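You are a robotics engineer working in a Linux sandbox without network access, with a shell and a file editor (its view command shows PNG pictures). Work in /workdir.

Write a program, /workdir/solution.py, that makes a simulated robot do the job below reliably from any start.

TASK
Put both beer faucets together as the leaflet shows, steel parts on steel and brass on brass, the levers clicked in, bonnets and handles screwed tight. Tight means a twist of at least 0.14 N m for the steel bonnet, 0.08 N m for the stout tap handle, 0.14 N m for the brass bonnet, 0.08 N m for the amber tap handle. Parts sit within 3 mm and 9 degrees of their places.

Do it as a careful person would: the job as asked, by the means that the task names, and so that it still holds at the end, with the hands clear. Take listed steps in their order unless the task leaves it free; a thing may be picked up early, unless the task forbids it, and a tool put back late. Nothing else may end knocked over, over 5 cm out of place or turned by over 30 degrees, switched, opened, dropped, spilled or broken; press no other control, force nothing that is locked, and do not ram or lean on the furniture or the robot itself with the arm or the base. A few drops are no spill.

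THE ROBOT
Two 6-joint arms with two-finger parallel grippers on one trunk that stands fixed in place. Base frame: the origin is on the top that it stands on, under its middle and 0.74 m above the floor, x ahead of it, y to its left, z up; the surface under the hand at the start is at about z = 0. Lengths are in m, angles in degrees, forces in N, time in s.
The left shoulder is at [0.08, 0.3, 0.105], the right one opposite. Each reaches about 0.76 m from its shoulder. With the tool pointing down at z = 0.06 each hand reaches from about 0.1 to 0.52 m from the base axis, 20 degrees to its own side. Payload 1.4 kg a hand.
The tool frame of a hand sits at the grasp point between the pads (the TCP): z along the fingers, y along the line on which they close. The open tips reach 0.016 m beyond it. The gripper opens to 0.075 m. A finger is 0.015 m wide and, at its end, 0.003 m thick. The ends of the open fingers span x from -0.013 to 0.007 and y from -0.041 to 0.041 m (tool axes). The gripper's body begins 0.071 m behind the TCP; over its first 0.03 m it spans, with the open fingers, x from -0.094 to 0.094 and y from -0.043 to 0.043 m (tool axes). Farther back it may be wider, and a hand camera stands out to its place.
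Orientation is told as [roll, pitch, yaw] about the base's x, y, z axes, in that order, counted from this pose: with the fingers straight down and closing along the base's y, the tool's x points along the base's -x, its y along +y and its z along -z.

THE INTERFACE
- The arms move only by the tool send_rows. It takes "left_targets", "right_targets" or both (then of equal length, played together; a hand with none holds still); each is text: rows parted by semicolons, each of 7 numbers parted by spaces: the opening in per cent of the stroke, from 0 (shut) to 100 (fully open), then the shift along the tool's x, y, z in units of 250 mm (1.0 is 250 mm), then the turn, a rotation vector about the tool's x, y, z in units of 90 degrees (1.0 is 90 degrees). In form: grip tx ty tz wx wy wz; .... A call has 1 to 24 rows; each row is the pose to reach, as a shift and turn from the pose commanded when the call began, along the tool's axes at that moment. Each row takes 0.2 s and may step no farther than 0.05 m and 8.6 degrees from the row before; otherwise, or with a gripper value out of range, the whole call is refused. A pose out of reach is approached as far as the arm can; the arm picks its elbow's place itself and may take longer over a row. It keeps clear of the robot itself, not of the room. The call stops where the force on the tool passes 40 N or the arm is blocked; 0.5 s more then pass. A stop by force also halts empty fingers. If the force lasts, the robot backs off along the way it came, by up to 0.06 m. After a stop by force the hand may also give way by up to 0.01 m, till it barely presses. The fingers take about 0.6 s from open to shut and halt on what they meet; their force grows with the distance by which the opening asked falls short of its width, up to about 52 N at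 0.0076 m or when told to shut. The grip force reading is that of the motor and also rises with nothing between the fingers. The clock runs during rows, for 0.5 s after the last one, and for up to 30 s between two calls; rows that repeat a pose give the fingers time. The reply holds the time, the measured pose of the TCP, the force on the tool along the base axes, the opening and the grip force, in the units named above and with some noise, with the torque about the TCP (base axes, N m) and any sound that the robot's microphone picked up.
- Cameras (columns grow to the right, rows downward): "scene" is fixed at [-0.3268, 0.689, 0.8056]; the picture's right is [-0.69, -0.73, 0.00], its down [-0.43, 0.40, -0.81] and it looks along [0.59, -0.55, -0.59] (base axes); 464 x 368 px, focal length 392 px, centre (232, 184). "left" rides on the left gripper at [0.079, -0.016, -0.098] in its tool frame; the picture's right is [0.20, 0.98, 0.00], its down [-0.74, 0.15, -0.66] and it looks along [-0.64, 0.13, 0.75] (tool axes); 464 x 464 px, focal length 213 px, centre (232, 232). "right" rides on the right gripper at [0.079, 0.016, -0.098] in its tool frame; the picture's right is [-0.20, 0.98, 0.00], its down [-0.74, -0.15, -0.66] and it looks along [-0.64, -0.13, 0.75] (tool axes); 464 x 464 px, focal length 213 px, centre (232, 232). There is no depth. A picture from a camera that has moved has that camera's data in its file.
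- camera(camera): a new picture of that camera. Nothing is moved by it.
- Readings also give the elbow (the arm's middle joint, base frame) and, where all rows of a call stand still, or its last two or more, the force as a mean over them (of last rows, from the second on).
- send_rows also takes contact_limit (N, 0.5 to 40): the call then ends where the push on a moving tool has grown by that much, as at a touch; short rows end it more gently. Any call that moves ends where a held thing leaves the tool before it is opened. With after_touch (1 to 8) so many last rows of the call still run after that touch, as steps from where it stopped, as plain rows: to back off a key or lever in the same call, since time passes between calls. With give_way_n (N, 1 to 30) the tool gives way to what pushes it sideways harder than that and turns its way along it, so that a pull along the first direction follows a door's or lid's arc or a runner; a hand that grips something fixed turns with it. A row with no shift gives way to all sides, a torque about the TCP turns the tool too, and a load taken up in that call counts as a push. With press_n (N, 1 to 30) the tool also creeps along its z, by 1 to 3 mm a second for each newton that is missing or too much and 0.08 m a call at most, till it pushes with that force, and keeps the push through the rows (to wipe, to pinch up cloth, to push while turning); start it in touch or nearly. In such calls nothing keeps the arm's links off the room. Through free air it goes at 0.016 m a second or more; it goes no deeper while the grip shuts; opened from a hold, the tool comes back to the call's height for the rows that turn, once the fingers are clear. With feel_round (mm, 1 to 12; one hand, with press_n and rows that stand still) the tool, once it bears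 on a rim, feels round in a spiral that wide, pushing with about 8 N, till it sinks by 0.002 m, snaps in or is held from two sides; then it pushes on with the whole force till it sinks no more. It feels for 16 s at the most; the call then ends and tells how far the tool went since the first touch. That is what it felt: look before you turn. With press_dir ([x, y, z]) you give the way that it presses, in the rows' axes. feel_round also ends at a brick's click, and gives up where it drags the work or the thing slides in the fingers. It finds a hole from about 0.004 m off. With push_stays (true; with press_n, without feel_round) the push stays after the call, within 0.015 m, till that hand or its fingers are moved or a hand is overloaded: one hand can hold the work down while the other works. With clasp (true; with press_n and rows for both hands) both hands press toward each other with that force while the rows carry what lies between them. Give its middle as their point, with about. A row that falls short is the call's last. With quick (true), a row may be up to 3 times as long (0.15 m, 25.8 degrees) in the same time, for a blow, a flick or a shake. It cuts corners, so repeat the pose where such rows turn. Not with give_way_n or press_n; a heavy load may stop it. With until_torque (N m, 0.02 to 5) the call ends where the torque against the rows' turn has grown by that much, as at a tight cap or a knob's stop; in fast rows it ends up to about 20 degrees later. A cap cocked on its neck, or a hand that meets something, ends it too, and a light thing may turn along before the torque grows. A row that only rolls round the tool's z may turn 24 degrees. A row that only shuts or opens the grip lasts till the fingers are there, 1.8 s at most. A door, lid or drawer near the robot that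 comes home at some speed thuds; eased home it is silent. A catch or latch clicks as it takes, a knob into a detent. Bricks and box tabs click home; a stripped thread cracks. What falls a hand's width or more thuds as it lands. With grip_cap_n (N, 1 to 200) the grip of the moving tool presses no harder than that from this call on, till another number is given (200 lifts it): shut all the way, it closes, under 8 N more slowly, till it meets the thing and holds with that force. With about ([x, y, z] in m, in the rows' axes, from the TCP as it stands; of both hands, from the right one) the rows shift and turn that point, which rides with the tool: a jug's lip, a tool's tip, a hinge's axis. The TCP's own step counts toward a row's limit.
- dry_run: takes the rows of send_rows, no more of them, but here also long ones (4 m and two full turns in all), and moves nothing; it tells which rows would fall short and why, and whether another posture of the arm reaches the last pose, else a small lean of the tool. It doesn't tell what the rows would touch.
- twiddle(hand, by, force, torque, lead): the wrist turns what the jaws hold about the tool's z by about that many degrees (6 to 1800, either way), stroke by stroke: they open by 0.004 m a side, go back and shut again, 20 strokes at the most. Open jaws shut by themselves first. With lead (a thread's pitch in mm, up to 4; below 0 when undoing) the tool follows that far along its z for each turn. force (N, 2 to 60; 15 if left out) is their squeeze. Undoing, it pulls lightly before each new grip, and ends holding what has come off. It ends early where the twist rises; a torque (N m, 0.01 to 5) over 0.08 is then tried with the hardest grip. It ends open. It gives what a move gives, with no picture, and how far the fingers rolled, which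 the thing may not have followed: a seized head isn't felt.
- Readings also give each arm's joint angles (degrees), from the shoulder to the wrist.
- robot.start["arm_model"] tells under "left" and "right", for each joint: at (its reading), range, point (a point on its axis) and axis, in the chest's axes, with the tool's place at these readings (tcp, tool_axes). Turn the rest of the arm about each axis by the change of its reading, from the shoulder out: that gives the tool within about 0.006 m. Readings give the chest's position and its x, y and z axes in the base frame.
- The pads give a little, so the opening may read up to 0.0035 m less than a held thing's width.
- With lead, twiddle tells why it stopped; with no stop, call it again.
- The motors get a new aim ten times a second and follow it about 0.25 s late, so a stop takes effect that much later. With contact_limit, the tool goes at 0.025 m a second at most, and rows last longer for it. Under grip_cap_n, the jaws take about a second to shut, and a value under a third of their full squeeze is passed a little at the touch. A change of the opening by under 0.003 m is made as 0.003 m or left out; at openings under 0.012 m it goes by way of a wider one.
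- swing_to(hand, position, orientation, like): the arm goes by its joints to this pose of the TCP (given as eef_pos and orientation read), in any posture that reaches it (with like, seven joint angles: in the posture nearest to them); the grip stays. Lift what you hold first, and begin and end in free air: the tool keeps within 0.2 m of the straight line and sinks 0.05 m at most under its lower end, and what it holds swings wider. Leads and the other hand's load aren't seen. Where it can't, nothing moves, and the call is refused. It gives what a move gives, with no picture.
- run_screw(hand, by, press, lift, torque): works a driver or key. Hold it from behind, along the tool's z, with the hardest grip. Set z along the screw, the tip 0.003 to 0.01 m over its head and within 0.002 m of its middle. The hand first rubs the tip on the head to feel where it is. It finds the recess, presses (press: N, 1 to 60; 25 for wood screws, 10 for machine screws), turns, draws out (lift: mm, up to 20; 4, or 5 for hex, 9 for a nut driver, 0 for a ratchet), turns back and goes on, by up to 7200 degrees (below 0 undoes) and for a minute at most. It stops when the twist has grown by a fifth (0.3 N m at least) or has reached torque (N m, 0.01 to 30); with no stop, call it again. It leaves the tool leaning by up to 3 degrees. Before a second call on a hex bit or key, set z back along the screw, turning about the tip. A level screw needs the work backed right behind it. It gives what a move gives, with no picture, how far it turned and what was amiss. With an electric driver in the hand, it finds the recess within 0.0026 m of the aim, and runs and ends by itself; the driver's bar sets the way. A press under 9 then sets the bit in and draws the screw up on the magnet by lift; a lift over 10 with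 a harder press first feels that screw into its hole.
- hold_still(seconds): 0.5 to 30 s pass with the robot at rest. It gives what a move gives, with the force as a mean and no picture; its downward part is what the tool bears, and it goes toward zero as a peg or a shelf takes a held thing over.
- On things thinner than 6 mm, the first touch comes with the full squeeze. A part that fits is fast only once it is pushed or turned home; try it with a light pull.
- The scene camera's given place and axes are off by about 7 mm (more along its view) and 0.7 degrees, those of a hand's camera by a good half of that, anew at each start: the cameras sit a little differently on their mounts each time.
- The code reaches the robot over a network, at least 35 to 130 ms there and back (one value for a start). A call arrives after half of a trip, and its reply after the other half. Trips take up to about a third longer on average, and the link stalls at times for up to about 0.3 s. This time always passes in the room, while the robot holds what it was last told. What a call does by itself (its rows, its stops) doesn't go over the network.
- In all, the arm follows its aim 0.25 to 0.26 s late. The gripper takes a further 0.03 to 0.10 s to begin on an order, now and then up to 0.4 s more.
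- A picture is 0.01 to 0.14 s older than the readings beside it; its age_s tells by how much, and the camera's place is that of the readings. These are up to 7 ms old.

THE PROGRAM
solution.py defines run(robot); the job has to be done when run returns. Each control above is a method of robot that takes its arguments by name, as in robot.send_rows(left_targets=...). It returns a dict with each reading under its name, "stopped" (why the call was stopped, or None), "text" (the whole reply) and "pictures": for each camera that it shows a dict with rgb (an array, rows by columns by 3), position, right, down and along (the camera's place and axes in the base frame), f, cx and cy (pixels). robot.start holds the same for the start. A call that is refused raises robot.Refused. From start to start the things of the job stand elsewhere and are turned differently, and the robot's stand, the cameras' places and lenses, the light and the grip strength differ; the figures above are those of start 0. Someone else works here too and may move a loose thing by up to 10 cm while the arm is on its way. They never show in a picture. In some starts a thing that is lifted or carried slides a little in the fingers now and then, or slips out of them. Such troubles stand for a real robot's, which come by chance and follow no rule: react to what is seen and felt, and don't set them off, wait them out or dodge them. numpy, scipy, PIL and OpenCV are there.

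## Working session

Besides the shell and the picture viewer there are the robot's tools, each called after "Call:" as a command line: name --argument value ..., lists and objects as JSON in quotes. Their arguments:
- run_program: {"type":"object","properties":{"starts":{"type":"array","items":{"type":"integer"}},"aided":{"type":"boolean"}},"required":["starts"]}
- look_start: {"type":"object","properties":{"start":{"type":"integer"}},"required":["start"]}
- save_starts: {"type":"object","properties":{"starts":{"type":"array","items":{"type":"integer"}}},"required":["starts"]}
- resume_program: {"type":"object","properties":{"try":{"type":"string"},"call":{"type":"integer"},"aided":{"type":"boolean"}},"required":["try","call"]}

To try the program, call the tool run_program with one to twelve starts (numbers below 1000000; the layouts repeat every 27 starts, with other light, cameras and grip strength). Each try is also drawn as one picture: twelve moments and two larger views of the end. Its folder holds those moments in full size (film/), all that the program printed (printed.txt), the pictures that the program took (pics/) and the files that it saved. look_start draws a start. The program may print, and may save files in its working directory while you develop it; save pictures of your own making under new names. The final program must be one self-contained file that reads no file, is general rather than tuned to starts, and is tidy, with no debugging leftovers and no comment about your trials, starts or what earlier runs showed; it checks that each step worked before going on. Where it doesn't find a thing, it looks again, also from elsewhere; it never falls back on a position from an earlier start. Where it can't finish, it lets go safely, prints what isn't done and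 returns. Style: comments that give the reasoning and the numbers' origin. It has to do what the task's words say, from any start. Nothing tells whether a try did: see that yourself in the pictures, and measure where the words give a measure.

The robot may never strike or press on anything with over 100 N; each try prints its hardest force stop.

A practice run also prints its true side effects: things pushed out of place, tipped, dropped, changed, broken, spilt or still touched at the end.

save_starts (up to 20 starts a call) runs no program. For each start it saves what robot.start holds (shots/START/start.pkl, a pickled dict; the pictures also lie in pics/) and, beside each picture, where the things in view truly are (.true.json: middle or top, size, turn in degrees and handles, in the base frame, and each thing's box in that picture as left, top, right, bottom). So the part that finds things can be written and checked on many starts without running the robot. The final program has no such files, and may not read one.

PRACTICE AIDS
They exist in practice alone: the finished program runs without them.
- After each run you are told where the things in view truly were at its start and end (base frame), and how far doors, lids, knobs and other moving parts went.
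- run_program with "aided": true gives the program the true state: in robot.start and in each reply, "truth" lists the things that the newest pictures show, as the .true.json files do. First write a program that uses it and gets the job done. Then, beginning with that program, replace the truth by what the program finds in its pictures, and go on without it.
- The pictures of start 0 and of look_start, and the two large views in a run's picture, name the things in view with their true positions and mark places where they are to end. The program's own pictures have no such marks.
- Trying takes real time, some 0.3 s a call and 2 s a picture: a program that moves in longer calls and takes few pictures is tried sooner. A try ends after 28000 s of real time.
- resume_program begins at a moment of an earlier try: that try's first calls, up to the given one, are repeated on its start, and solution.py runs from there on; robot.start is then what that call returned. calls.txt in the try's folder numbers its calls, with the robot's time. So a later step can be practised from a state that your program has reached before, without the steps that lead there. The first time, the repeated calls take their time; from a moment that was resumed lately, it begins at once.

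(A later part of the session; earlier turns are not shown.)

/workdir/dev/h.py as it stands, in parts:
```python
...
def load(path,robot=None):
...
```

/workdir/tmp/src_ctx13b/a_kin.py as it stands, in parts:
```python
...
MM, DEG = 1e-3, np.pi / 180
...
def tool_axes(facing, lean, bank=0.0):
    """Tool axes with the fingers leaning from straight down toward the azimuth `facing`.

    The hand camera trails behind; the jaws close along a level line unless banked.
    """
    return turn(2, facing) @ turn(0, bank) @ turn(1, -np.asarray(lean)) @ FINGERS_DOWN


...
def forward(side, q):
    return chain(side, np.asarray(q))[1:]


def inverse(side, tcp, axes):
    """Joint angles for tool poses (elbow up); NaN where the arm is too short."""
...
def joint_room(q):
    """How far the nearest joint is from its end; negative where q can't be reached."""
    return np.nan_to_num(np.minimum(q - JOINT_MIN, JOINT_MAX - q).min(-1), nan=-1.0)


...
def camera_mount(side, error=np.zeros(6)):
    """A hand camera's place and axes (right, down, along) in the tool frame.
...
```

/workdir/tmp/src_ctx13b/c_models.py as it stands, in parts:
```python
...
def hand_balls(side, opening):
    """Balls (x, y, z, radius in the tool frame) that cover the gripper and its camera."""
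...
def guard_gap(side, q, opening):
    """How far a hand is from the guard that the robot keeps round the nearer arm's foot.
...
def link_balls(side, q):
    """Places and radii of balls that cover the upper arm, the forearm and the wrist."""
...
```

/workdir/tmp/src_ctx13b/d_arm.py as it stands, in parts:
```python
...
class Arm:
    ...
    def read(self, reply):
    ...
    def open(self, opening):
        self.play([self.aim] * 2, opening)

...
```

```bash
cd /workdir && cat dev/mk.sh dev/res.sh dev/r1.py dev/x22.py dev/lib.py dev/mm.py dev/sub.py; ls shots/21 shots/21/pics; python3 - <<'E'
import pickle,numpy as np
for s in (21,23,24,25,26,48,50,51,52,53):
    d=pickle.load(open(f'shots/{s}/start.pkl','rb'))
    print(s,d['left_eef_pos'],d['left_orientation'],d['right_eef_pos'],d['right_orientation'], np.round(d['pictures']['scene']['position'],2))
E
```

```text
#!/bin/bash
cd /workdir; cat src/*.py dev/h.py "$@" > solution.py
#!/bin/bash
# res.sh TRY N [extra file]: build a solution that resumes from checkpoint N of that try
cd /workdir; cat > tmp/res.py <<EOT
def run(robot):
    r=Proxy(robot); job,r.n,r.truth=load('/workdir/runs/$1/ck$2.pkl',r); steps(job,$2)
EOT
dev/mk.sh dev/r1.py tmp/res.py $3; grep "^CK $2 " runs/$1/log.txt
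import traceback
STEPS=[(k,i) for k in('seat','lever','cup','bonnet','collar','handle') for i in(0,1)]
def h_hold(h,view,hold,tag='hold'):
    r=h.scene.robot; f,a=hold.part_pose(h.arm); mid=f+a*h.part.shape.length/2; t=true_of(r,h.part,mid); name=f'{r.n:04d}_{tag}'
    overlay(view,[(h.part.shape,*h.hold.part_pose(h.arm)),(h.part.shape,f,a)],name,*((120,2) if h.part.is_rod else (40,6)))
    v=copy.copy(view); v.rgb=v.rgb.astype(np.uint8); dump((v,h.part,h.hold,hold,h.arm.pose(),t),name+'.pkl')
    if t: log('  true',tag,(mid-t['centre'])/MM,'tilt %.0f/%d'%(np.arccos(a[2])/DEG,t['tilt']))
def h_over(job,faucet):
    h=job.hands; h_hold(h,job.scene.look(h.arm),h.hold,'over')
class Halt(BaseException): pass
def h_straight(job,part,views,f,a):
    r=job.scene.robot; t=true_of(r,part,part.middle())
    for k,v in enumerate(views): overlay(v,[(part.shape,part.foot,UP),(part.shape,f,a)],f'{r.n:04d}_straight{k}',120,2)
    if t: log('  true straight',t['centre'],t['tilt'],t['yaw'])
def h_watch(h,views,hold):
    r=h.scene.robot; f,a=hold.part_pose(h.arm); mid=f+a*h.part.shape.length/2; t=true_of(r,h.part,mid); name=f'{r.n:04d}_watch'
    for k,v in enumerate(views): overlay(v,[(h.part.shape,*h.hold.part_pose(h.arm)),(h.part.shape,f,a)],name+str(k),120,2)
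    vs=[v.showing(v.rgb.astype(np.uint8)) for v in views]; dump((vs,h.part,h.hold,hold,h.arm.pose(),t),name+'.pkl')
    if t: log('  true watch',(mid-t['centre'])/MM,'tilt %.0f/%d'%(np.arccos(a[2])/DEG,t['tilt']))
def h_mishap(job,trouble):
    r=job.scene.robot; log('MISHAP',r.n,trouble,'|',' < '.join(f.name for f in traceback.extract_tb(trouble.__traceback__)[::-1][:4]),''.join(job.arms[1].heard[-3:]+job.arms[-1].heard[-3:]))
    if not isinstance(trouble,Trouble): log(traceback.format_exc()); print('EXC',repr(trouble))
    dump((job,r.n,r.truth),f'mis{r.n}.pkl'); MIS.append(r.n)
    if len(MIS)>=6 and r.n-MIS[-4]<900 or r.n>2600: raise Halt
MIS=[]
def rel(job,part):
    r=job.scene.robot; T={t['name']:t for t in r.seen}; h=T.get(TN.get(part.name,part.name)); l=T.get(part.faucet.metal+' lever')
    return h and (l and round(h['yaw']-l['yaw'])%360,h['yaw'],h['tilt'],h['centre'])
def h_twist(job,part): log('   rel',rel(job,part))
_tighten=Job.tighten
def tighten(job,part): h_twist(job,part); return _tighten(job,part)
Job.tighten=tighten
def h_inspect(h,p,V):
    if p.tumbled:
        r=h.scene.robot; t=true_of(r,p,p.middle()); log('  INSPECT',p.name,'stands' if p.stands() else 'lies',p.axis,t and ((p.middle()-t['centre'])/MM,t['tilt'],t['yaw']))
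        if t: dump((V,p,t,None),f'ring_{p.name.replace(" ","_")}{r.n}_{"up" if t["tilt"]<45 else "side" if t["tilt"]<135 else "down"}.pkl')
HOOKS.update(inspect=h_inspect,twist=h_twist,hold=h_hold,over=h_over,straight=h_straight,watch=h_watch,mishap=h_mishap)
def peek(job,arm,n):
    room=job.room; r=job.scene.robot
    for i,f in enumerate(job.faucets):
        P,E=room.viewpoints(arm,f.rim,(0.08,0.14),(0,25*DEG),20000); ok=room.in_sight(arm,P,E,f.rim+5*MM*UP); P,E=P[ok],E[ok]
        if room.visit(arm,P,unit(E-f.rim)[:,2]-np.linalg.norm(E-f.rim,axis=1)):
            v=job.scene.look(arm); v.rgb=v.rgb.astype(np.uint8); dump((v,f.rim,i<=n,job.scene.mats[arm.side]),f'peek{n}{i}.pkl')
def steps(job,first=0,last=12):
    r=job.scene.robot
    for n,(kind,i) in list(enumerate(STEPS))[first:last]:
        f=job.faucets[i]; log('=====',n,kind,f.metal,'call',r.n,'t',r.last['time'])
        if n==max(first,6): r.camera(camera='scene')
        try:
            if not job.insist(job.fit,kind,f): log('GAVE UP'); print('GAVE UP',n); return
        except Halt: return
        except Exception: traceback.print_exc(); log(traceback.format_exc()); return
        p=job.part_for(kind,f); a=min(job.arms.values(),key=lambda a:level_distance(a.pose()[0],f.rim)); snap(a.look(),f'{r.n:04d}_done'); t=true_of(r,p,p.middle())
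        if t: log('  done',t['centre'],t['tilt'],(p.middle()-t['centre'])/MM)
        dump((job,r.n,r.truth),f'ck{n+1}.pkl'); log('CK',n+1,r.n)
    if last<12: return
    for f in job.faucets: job.insist(job.finish,f)
    for a in job.arms.values(): job.room.park(a)
    import resource; log('END',r.n,r.last['time'],'MB',resource.getrusage(0).ru_maxrss//1024)
def run(robot):
    job=Job(Proxy(robot)); job.look_over(); job.scene.calibration.sightings=[]; r=job.scene.robot
    dump((job,r.n,r.truth),'ck0.pkl'); log('CK',0,r.n,[p.name for p in job.scene.parts if p.foot is None]); steps(job)
def run(robot):
    job=Job(Proxy(robot)); job.look_over(); job.scene.calibration.sightings=[]; r=job.scene.robot
    dump((job,r.n,r.truth),'ck0.pkl'); log('CK',0,r.n,[p.name for p in job.scene.parts if p.foot is None])
import glob,sys
sys.path.insert(0,'/workdir/dev')
for _f in sorted(glob.glob('/workdir/src/*.py'))+['/workdir/dev/h.py']: exec(compile(open(_f).read(),_f,'exec'))
import plot
if 'Job' not in globals():
    class Job: pass
def use(f): exec(compile(open('/workdir/dev/'+f).read().split('\nif __name__')[0].split('\n',1)[1],f,'exec'),globals())
def ld(k,name='sur'):
    job,n,truth=load(f'/workdir/ck/{name}_{k}.pkl'); job.truth=truth
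    for v in getattr(job,'views',[]): v.rgb=v.rgb.astype(np.float32)
    return job
import json
def viewof(job,path,width=0.075):
    sc=job.scene; d=json.load(open(path[:-4]+'.json')); d['rgb']=cv2.imread(path)[...,::-1]; v=View(d); side=1 if 'left' in os.path.basename(path) else -1
    p,a=camera_mount(side); ax=v.axes@a.T; v.motors=inverse(side,v.place-ax@p,ax); v.side=side; v.trail=np.zeros(6); v.opening=width
    v.postures={s:(v.motors if s==side else o.motors,width) for s,o in sc.arms.items()}
    return sc.prepare(v)
def panel(v,part,name,half=30,z=6):
    c=v.pixels(part.middle()); M=np.array([[z,0,z*(half-c[0])],[0,z,z*(half-c[1])]]); out=[]
    for im in (v.rgb[...,::-1],np.dstack([255*part.share(v.paints)*(1-0.5*v.blocked)]*3)):
        im=cv2.warpAffine(im.astype(np.float32),M,(2*half*z,)*2,flags=cv2.INTER_CUBIC).clip(0,255).astype(np.uint8).copy(); axes=axes_about(part.axis); e=part.outline(v,part.foot,axes).moved(part.foot,axes)
        for a in v.pixels(e.points)@M[:,:2].T+M[:,2]: cv2.circle(im,tuple((a*16).astype(int)),14,(0,0,255),-1,cv2.LINE_AA,4)
        out.append(im)
    return np.vstack(out)
def pic(run,call):
    """path of the picture taken at this call number of calls.txt"""
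    C=[int(l.split()[0]) for l in open(f'{run}/calls.txt') if 'camera' in l]
    P=[p for p in sorted(glob.glob(f'{run}/pics/*.png'),key=lambda p:int(os.path.basename(p).split('_')[0])) if not os.path.basename(p).startswith('000')]
    return P[len(P)-len(C)+C.index(call)]
import sys,cv2,numpy as np
n=int(sys.argv[1]); side=int(sys.argv[2]); ims=[]
for f in sys.argv[3:]:
    im=cv2.resize(cv2.imread(f),(side,side),interpolation=cv2.INTER_AREA); cv2.putText(im,'/'.join(f.split('/')[-2:])[:-4].replace('start',''),(3,12),0,0.42,(255,255,0),1); ims.append(im)
ims+=[0*ims[0]]*(-len(ims)%n)
cv2.imwrite('/workdir/tmp/m.png',np.vstack([np.hstack(ims[k:k+n]) for k in range(0,len(ims),n)]))
def _p(f): return '/workdir/'+(f if '.' in f else f'src/{f}.py')
def sub(f,a,b,n=1):
    f=_p(f); s=open(f).read(); assert a in s,(f,a); open(f,'w').write(s.replace(a,b) if n==0 else s.replace(a,b,n))
def cut(f,a,b,new):
    f=_p(f); s=open(f).read(); i=s.index(a); j=s.index(b,i) if b else len(s); open(f,'w').write(s[:i]+new+s[j:])
shots/21:
pics
start.pkl

shots/21/pics:
000_left.json
000_left.png
000_left.true.json
000_right.json
000_right.png
000_right.true.json
000_scene.json
000_scene.png
000_scene.true.json
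21 [0.3974, 0.2964, 0.1189] [-0.3, 0.8, 0.0] [0.3063, -0.2965, 0.1244] [0.4, 0.9, 0.0] [-0.27  0.64  0.87]
23 [0.1606, 0.542, 0.1257] [0.7, 0.1, 0.0] [0.3977, -0.2959, 0.1209] [0.3, 1.4, -0.1] [0.26 1.13 1.16]
24 [0.3053, 0.2961, 0.1214] [-0.5, 0.7, -0.1] [0.2926, -0.3761, 0.1248] [0.6, 1.0, -0.3] [0.67 1.17 1.16]
25 [0.3974, 0.2956, 0.1154] [-0.4, 0.8, 0.0] [0.398, -0.2967, 0.1206] [0.3, 1.5, -0.1] [-0.25  0.85  0.7 ]
26 [0.3943, 0.2957, 0.1171] [-0.4, 1.5, 0.0] [0.3965, -0.296, 0.1212] [0.4, 1.8, 0.1] [-0.39  0.76  0.5 ]
48 [0.3972, 0.2963, 0.1191] [-0.3, 0.8, 0.0] [0.3064, -0.2966, 0.1244] [0.4, 0.9, 0.0] [-0.15  0.82  0.75]
50 [0.1601, 0.542, 0.1256] [0.7, 0.1, 0.0] [0.3977, -0.2959, 0.1209] [0.4, 1.4, -0.1] [-0.4  -0.07  0.69]
51 [0.3052, 0.296, 0.126] [-0.5, 0.7, -0.1] [0.2925, -0.3765, 0.1294] [0.3, 0.0, -0.6] [0.59 0.99 0.85]
52 [0.3972, 0.2959, 0.1157] [-0.4, 0.8, 0.0] [0.3979, -0.2965, 0.1206] [0.3, 1.4, -0.1] [-0.09  0.01  0.62]
53 [0.3941, 0.2957, 0.1172] [-0.4, 1.6, 0.0] [0.3964, -0.2959, 0.1211] [0.4, 1.8, 0.1] [-0.09  0.01  0.62]
```

```bash
cd /workdir && python3 dev/mm.py 3 464 shots/21/pics/000_{scene,left,right}.png shots/23/pics/000_{scene,left,right}.png shots/24/pics/000_{scene,left,right}.png; python3 - <<'E'
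import json
for s in (21,23,24):
    T={}
    for c in ('scene','left','right'):
        d=json.load(open(f'/workdir/shots/{s}/pics/000_{c}.true.json'))
        d=d if isinstance(d,list) else d.get('things',d)
        for t in d: T[t['name']+str([round(x,2) for x in t.get('centre',t.get('top',[0]))])]=t
    print(s)
    for k,t in T.items(): print('  ',t['name'],t.get('centre',t.get('top')),t.get('yaw'),t.get('tilt'))
E
```

```text
21
   bearing cup [0.011, 0.108, 0.006] -163.0 0
   steel collar [0.112, 0.376, 0.007] 97.0 0
   bearing cup [0.187, -0.298, 0.006] -159.0 0
   brass collar [-0.049, -0.262, 0.007] -43.0 0
   steel lever [0.098, -0.062, 0.016] -146.0 74
   steel bonnet [0.261, -0.316, 0.009] -115.0 0
   stout tap handle [0.325, 0.222, 0.011] -51.0 88
   brass lever [0.32, 0.288, 0.007] 83.0 94
   brass bonnet [-0.035, 0.333, 0.009] -18.0 0
   amber tap handle [0.313, -0.199, 0.011] 3.0 88
   leaflet [0.479, 0.421, 0.133] -72.0 0
   drying board [0.24, -0.185, 0.014] -70.0 0
   drying board [0.25, 0.286, 0.014] -86.0 0
   faucet parts card [0.499, -0.237, 0.142] -113.0 0
23
   lever seat [0.488, 0.377, 0.005] 70.0 0
   bearing cup [0.594, 0.41, 0.006] -125.0 0
   steel collar [0.579, 0.457, 0.007] -113.0 0
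   steel bonnet [0.157, -0.03, 0.009] 36.0 0
   stout tap handle [0.568, 0.513, 0.011] -35.0 88
   brass lever [0.461, 0.475, 0.007] -60.0 94
   brass bonnet [0.426, 0.389, 0.009] -103.0 0
   amber tap handle [0.213, -0.158, 0.011] -154.0 88
   drying board [0.247, -0.047, 0.014] -128.0 0
   faucet parts card [0.492, -0.043, 0.018] -33.0 112
24
   lever seat [0.406, 0.362, 0.005] 2.0 0
   bearing cup [0.259, 0.32, 0.006] 151.0 0
   steel collar [0.306, 0.326, 0.007] 47.0 0
   bearing cup [0.3, -0.155, 0.006] 91.0 0
   steel lever [0.141, 0.078, 0.007] 105.0 94
   steel bonnet [0.102, 0.104, 0.009] -165.0 0
   stout tap handle [0.454, 0.403, 0.011] 35.0 88
   brass lever [0.576, 0.196, 0.007] 51.0 94
   brass bonnet [0.337, 0.515, 0.009] 68.0 0
   amber tap handle [0.132, 0.043, 0.011] 60.0 88
   faucet parts card [0.44, -0.221, 0.142] -151.0 0
   drying board [0.213, 0.004, 0.014] -108.0 0
   drying board [0.612, 0.315, 0.014] -135.0 0
```

View /workdir/tmp/m.png

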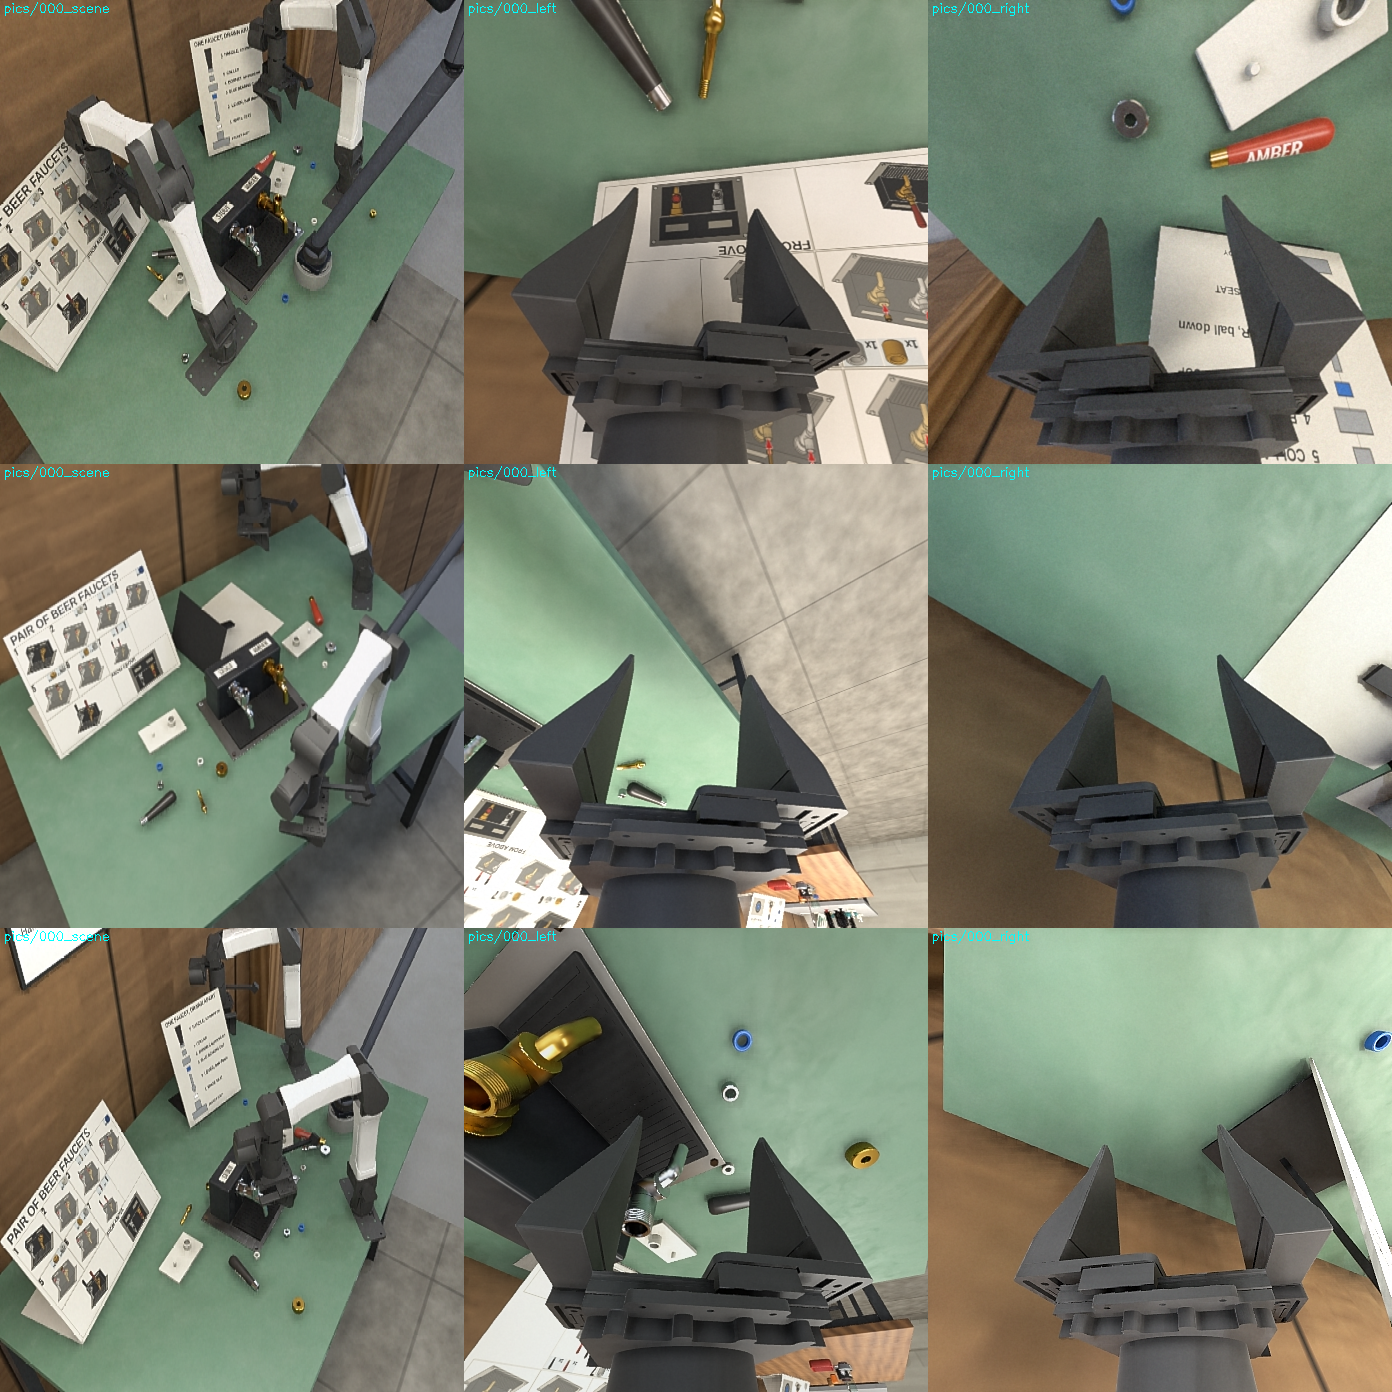

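```bash
cd /workdir && cat dev/h.py | head -70; ls ck | tr '\n' ' ' | head -c 1200; cat > tmp/t1.py <<'E'
exec(open('dev/lib.py').read())
for z in (0.31,0.33,0.35):
  for r in (0.16,0.2,0.24):
    for lean in range(20,70,2):
        q=inverse(1,np.array([0.06+r,0.3,z]),tool_axes(0,lean*DEG))
        if joint_room(q)>4*DEG:
            t,a=forward(1,q); b=hand_balls(1,0.075); P=t+b[:,:3]@a.T; L,R=link_balls(1,q); p,c=camera_mount(1)
            print(z,r,lean,np.round(q/DEG),'low %.3f'%(P[:,2]-b[:,3]).min(),'links %.3f'%(L[4:,2]-R[4:]).min(),'cam',np.round(t+a@p,2),'guard %.3f'%guard_gap(1,q,0.075)); break
E
python3 tmp/t1.py
```

```text
# ---------------- dev harness (not part of the final program) ----------------
import pickle,os,time,sys
np.set_printoptions(precision=2,suppress=True,linewidth=200)
VERBOSE=False
class Proxy:
    def __init__(s,robot):
        s.r=robot; s.start=robot.start; s.Refused=robot.Refused; s.n=0; s.truth={}; s.last=robot.start; s.log=[]; s.note(robot.start)
    def note(s,rep):
        if 'time' in rep: s.last=rep
        s.seen=rep.get('truth') or []
        if isinstance(s.seen,dict): s.seen=s.seen.get('things',[])
        for t in s.seen:
            L=s.truth.setdefault(t['name'],[]); two=t['name'] in('lever seat','bearing cup','drying board')
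            if not two: L[:]=[t]; continue
            d=[np.linalg.norm(np.array(o['centre'])-t['centre']) for o in L]
            if d and min(d)<0.01: L[int(np.argmin(d))]=t
            else: L.append(t)
    def __getattr__(s,name):
        f=getattr(s.r,name)
        def call(**k):
            s.n+=1; rep=f(**k); s.note(rep)
            if name=='dry_run' and 'short' in rep['text'] and VERBOSE: print('DRY',rep['text'][:260],len(str(k).split(';')),str(k).split(';')[-1])
            return rep
        return call
class P_(pickle.Pickler):
    def persistent_id(s,o):
        if isinstance(o,Proxy): return 'robot'
        if isinstance(o,Shape): return next(n for n in('SEAT','CUP','COLLAR','BONNET','LEVER','HANDLE') if globals()[n].length==o.length)
        if isinstance(o,type) and globals().get(o.__name__) is o and o.__name__!='Rotation': return o.__name__
        return None
def dump(o,path):
    with open(path,'wb') as f: P_(f).dump(o)
def load(path,robot=None):
    class U(pickle.Unpickler):
        def persistent_load(s,k): return robot if k=='robot' else globals()[k]
    with open(path,'rb') as f: o=U(f).load()
    if os.path.getmtime(path)<1798370172 and isinstance(o,tuple) and hasattr(o[0],'scene'):
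        G=globals(); keep=G['JOINT_GIVE'],G['JOINT_FALL']; q=np.random.default_rng(0).uniform([0,-10,70,30,50,-90],[90,50,130,85,130,90],(300,6))*DEG
        for a in o[0].scene.arms.values():
            G['JOINT_GIVE'],G['JOINT_FALL']=np.array([0,.052,.105,.28,.88,0] if '/070_' in path else [0,.045,.11,.48,1,0])*DEG,0; old=sag(a.side,q)*(1+a.errors[GIVE]); G['JOINT_GIVE'],G['JOINT_FALL']=keep; new=sag(a.side,q)
            for j in range(1,5): k,c=np.polyfit(new[:,j],old[:,j],1); a.errors[ZEROS][j]+=c; a.errors[GIVE][j]=k-1
    if isinstance(o,tuple) and hasattr(o[0],'scene'):
        for p in o[0].scene.parts: p.to_turn=getattr(p,'to_turn',0); p.inverted=getattr(p,'inverted',False); p.tumbled=getattr(p,'tumbled',False)
    return o
def startno(): return os.path.basename(os.getcwd()).split('start')[-1]
def checkpoint(job,name):
    r=job.scene.robot; job.scene.calibration.sightings=[]; dump((job,r.n,r.truth),f'/workdir/ck/{name}_{startno()}.pkl'); print('CK',name,os.path.basename(os.getcwd()),'call',r.n,'t',r.last['time'])
def restore(robot,name):
    r=Proxy(robot); job,r.n,r.truth=load(f'/workdir/ck/{name}_{startno()}.pkl',r); return job
def snap(view,name): cv2.imwrite(name+'.png',view.rgb[...,::-1].astype(np.uint8))

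def log(*a): print(*a,file=LOGF,flush=True)
LOGF=open('log.txt','w') if 'start' in os.path.basename(os.getcwd()) else sys.stdout
HOOKS={}
def hook(name,*a):
    if name in HOOKS: HOOKS[name](*a)
TN={'amber handle':'amber tap handle','stout handle':'stout tap handle','first cup':'bearing cup','second cup':'bearing cup','first seat':'lever seat','second seat':'lever seat'}
def true_of(robot,part,near):
    L=[t for t in robot.seen if t['name']==TN.get(part.name,part.name)]
    return min(L,key=lambda t:np.linalg.norm(t['centre']-near)) if L else None
def overlay(v,items,name,half=40,z=6):
    c=v.pixels(items[0][1]+items[0][2]*min(items[0][0].length/2,0.03))
    M=np.array([[z,0,z*(half-c[0])],[0,z,z*(half-c[1])]]); im=cv2.warpAffine(v.rgb,M,(2*half*z,)*2,flags=cv2.INTER_CUBIC).clip(0,255).astype(np.uint8)[...,::-1].copy()
    for (shape,place,axis),col in zip(items,[(0,0,255),(0,255,0),(255,255,0)]):
        axes=axes_about(axis); e=shape.edges((v.place-place)@axes,1.5*MM).moved(place,axes)
        for a in v.pixels(e.points)@M[:,:2].T+M[:,2]: cv2.circle(im,tuple((a*16).astype(int)),14,col,-1,cv2.LINE_AA,4)
    cv2.imwrite(name+'.png',im)
def wrap(a): return (a+np.pi)%(2*np.pi)-np.pi
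bonnet4_1.pkl collar_1.pkl down_0.pkl handle_0.pkl nocollar_0.pkl sc_0.pkl sc_1.pkl sc_10.pkl sc_11.pkl sc_12.pkl sc_13.pkl sc_2.pkl sc_3.pkl sc_5.pkl sc_6.pkl sc_8.pkl sc_9.pkl sur_0.pkl sur_1.pkl sur_10.pkl sur_11.pkl sur_12.pkl sur_13.pkl sur_2.pkl sur_3.pkl sur_5.pkl sur_6.pkl sur_8.pkl sur_9.pkl 0.31 0.16 44 [ -0. -36.  89.  83.  90.  -0.] low 0.296 links 0.329 cam [0.1  0.28 0.33] guard 0.118
0.31 0.2 40 [ -0. -26.  84.  82.  90.  -0.] low 0.295 links 0.353 cam [0.14 0.28 0.33] guard 0.135
0.31 0.24 36 [ -0. -16.  77.  83.  90.  -0.] low 0.295 links 0.371 cam [0.18 0.28 0.34] guard 0.159
0.33 0.16 48 [ -0. -36.  85.  83.  90.  -0.] low 0.313 links 0.328 cam [0.09 0.28 0.34] guard 0.128
0.33 0.2 44 [ -0. -27.  81.  82.  90.  -0.] low 0.316 links 0.352 cam [0.14 0.28 0.35] guard 0.144
0.33 0.24 40 [ -0. -16.  73.  83.  90.  -0.] low 0.315 links 0.370 cam [0.18 0.28 0.35] guard 0.168
0.35 0.16 52 [ -0. -36.  82.  82.  90.  -0.] low 0.323 links 0.328 cam [0.09 0.28 0.35] guard 0.138
0.35 0.2 48 [ -0. -27.  77.  82.  90.  -0.] low 0.333 links 0.351 cam [0.13 0.28 0.36] guard 0.154
0.35 0.24 44 [ -0. -16.  70.  83.  90.  -0.] low 0.336 links 0.369 cam [0.18 0.28 0.37] guard 0.176
```

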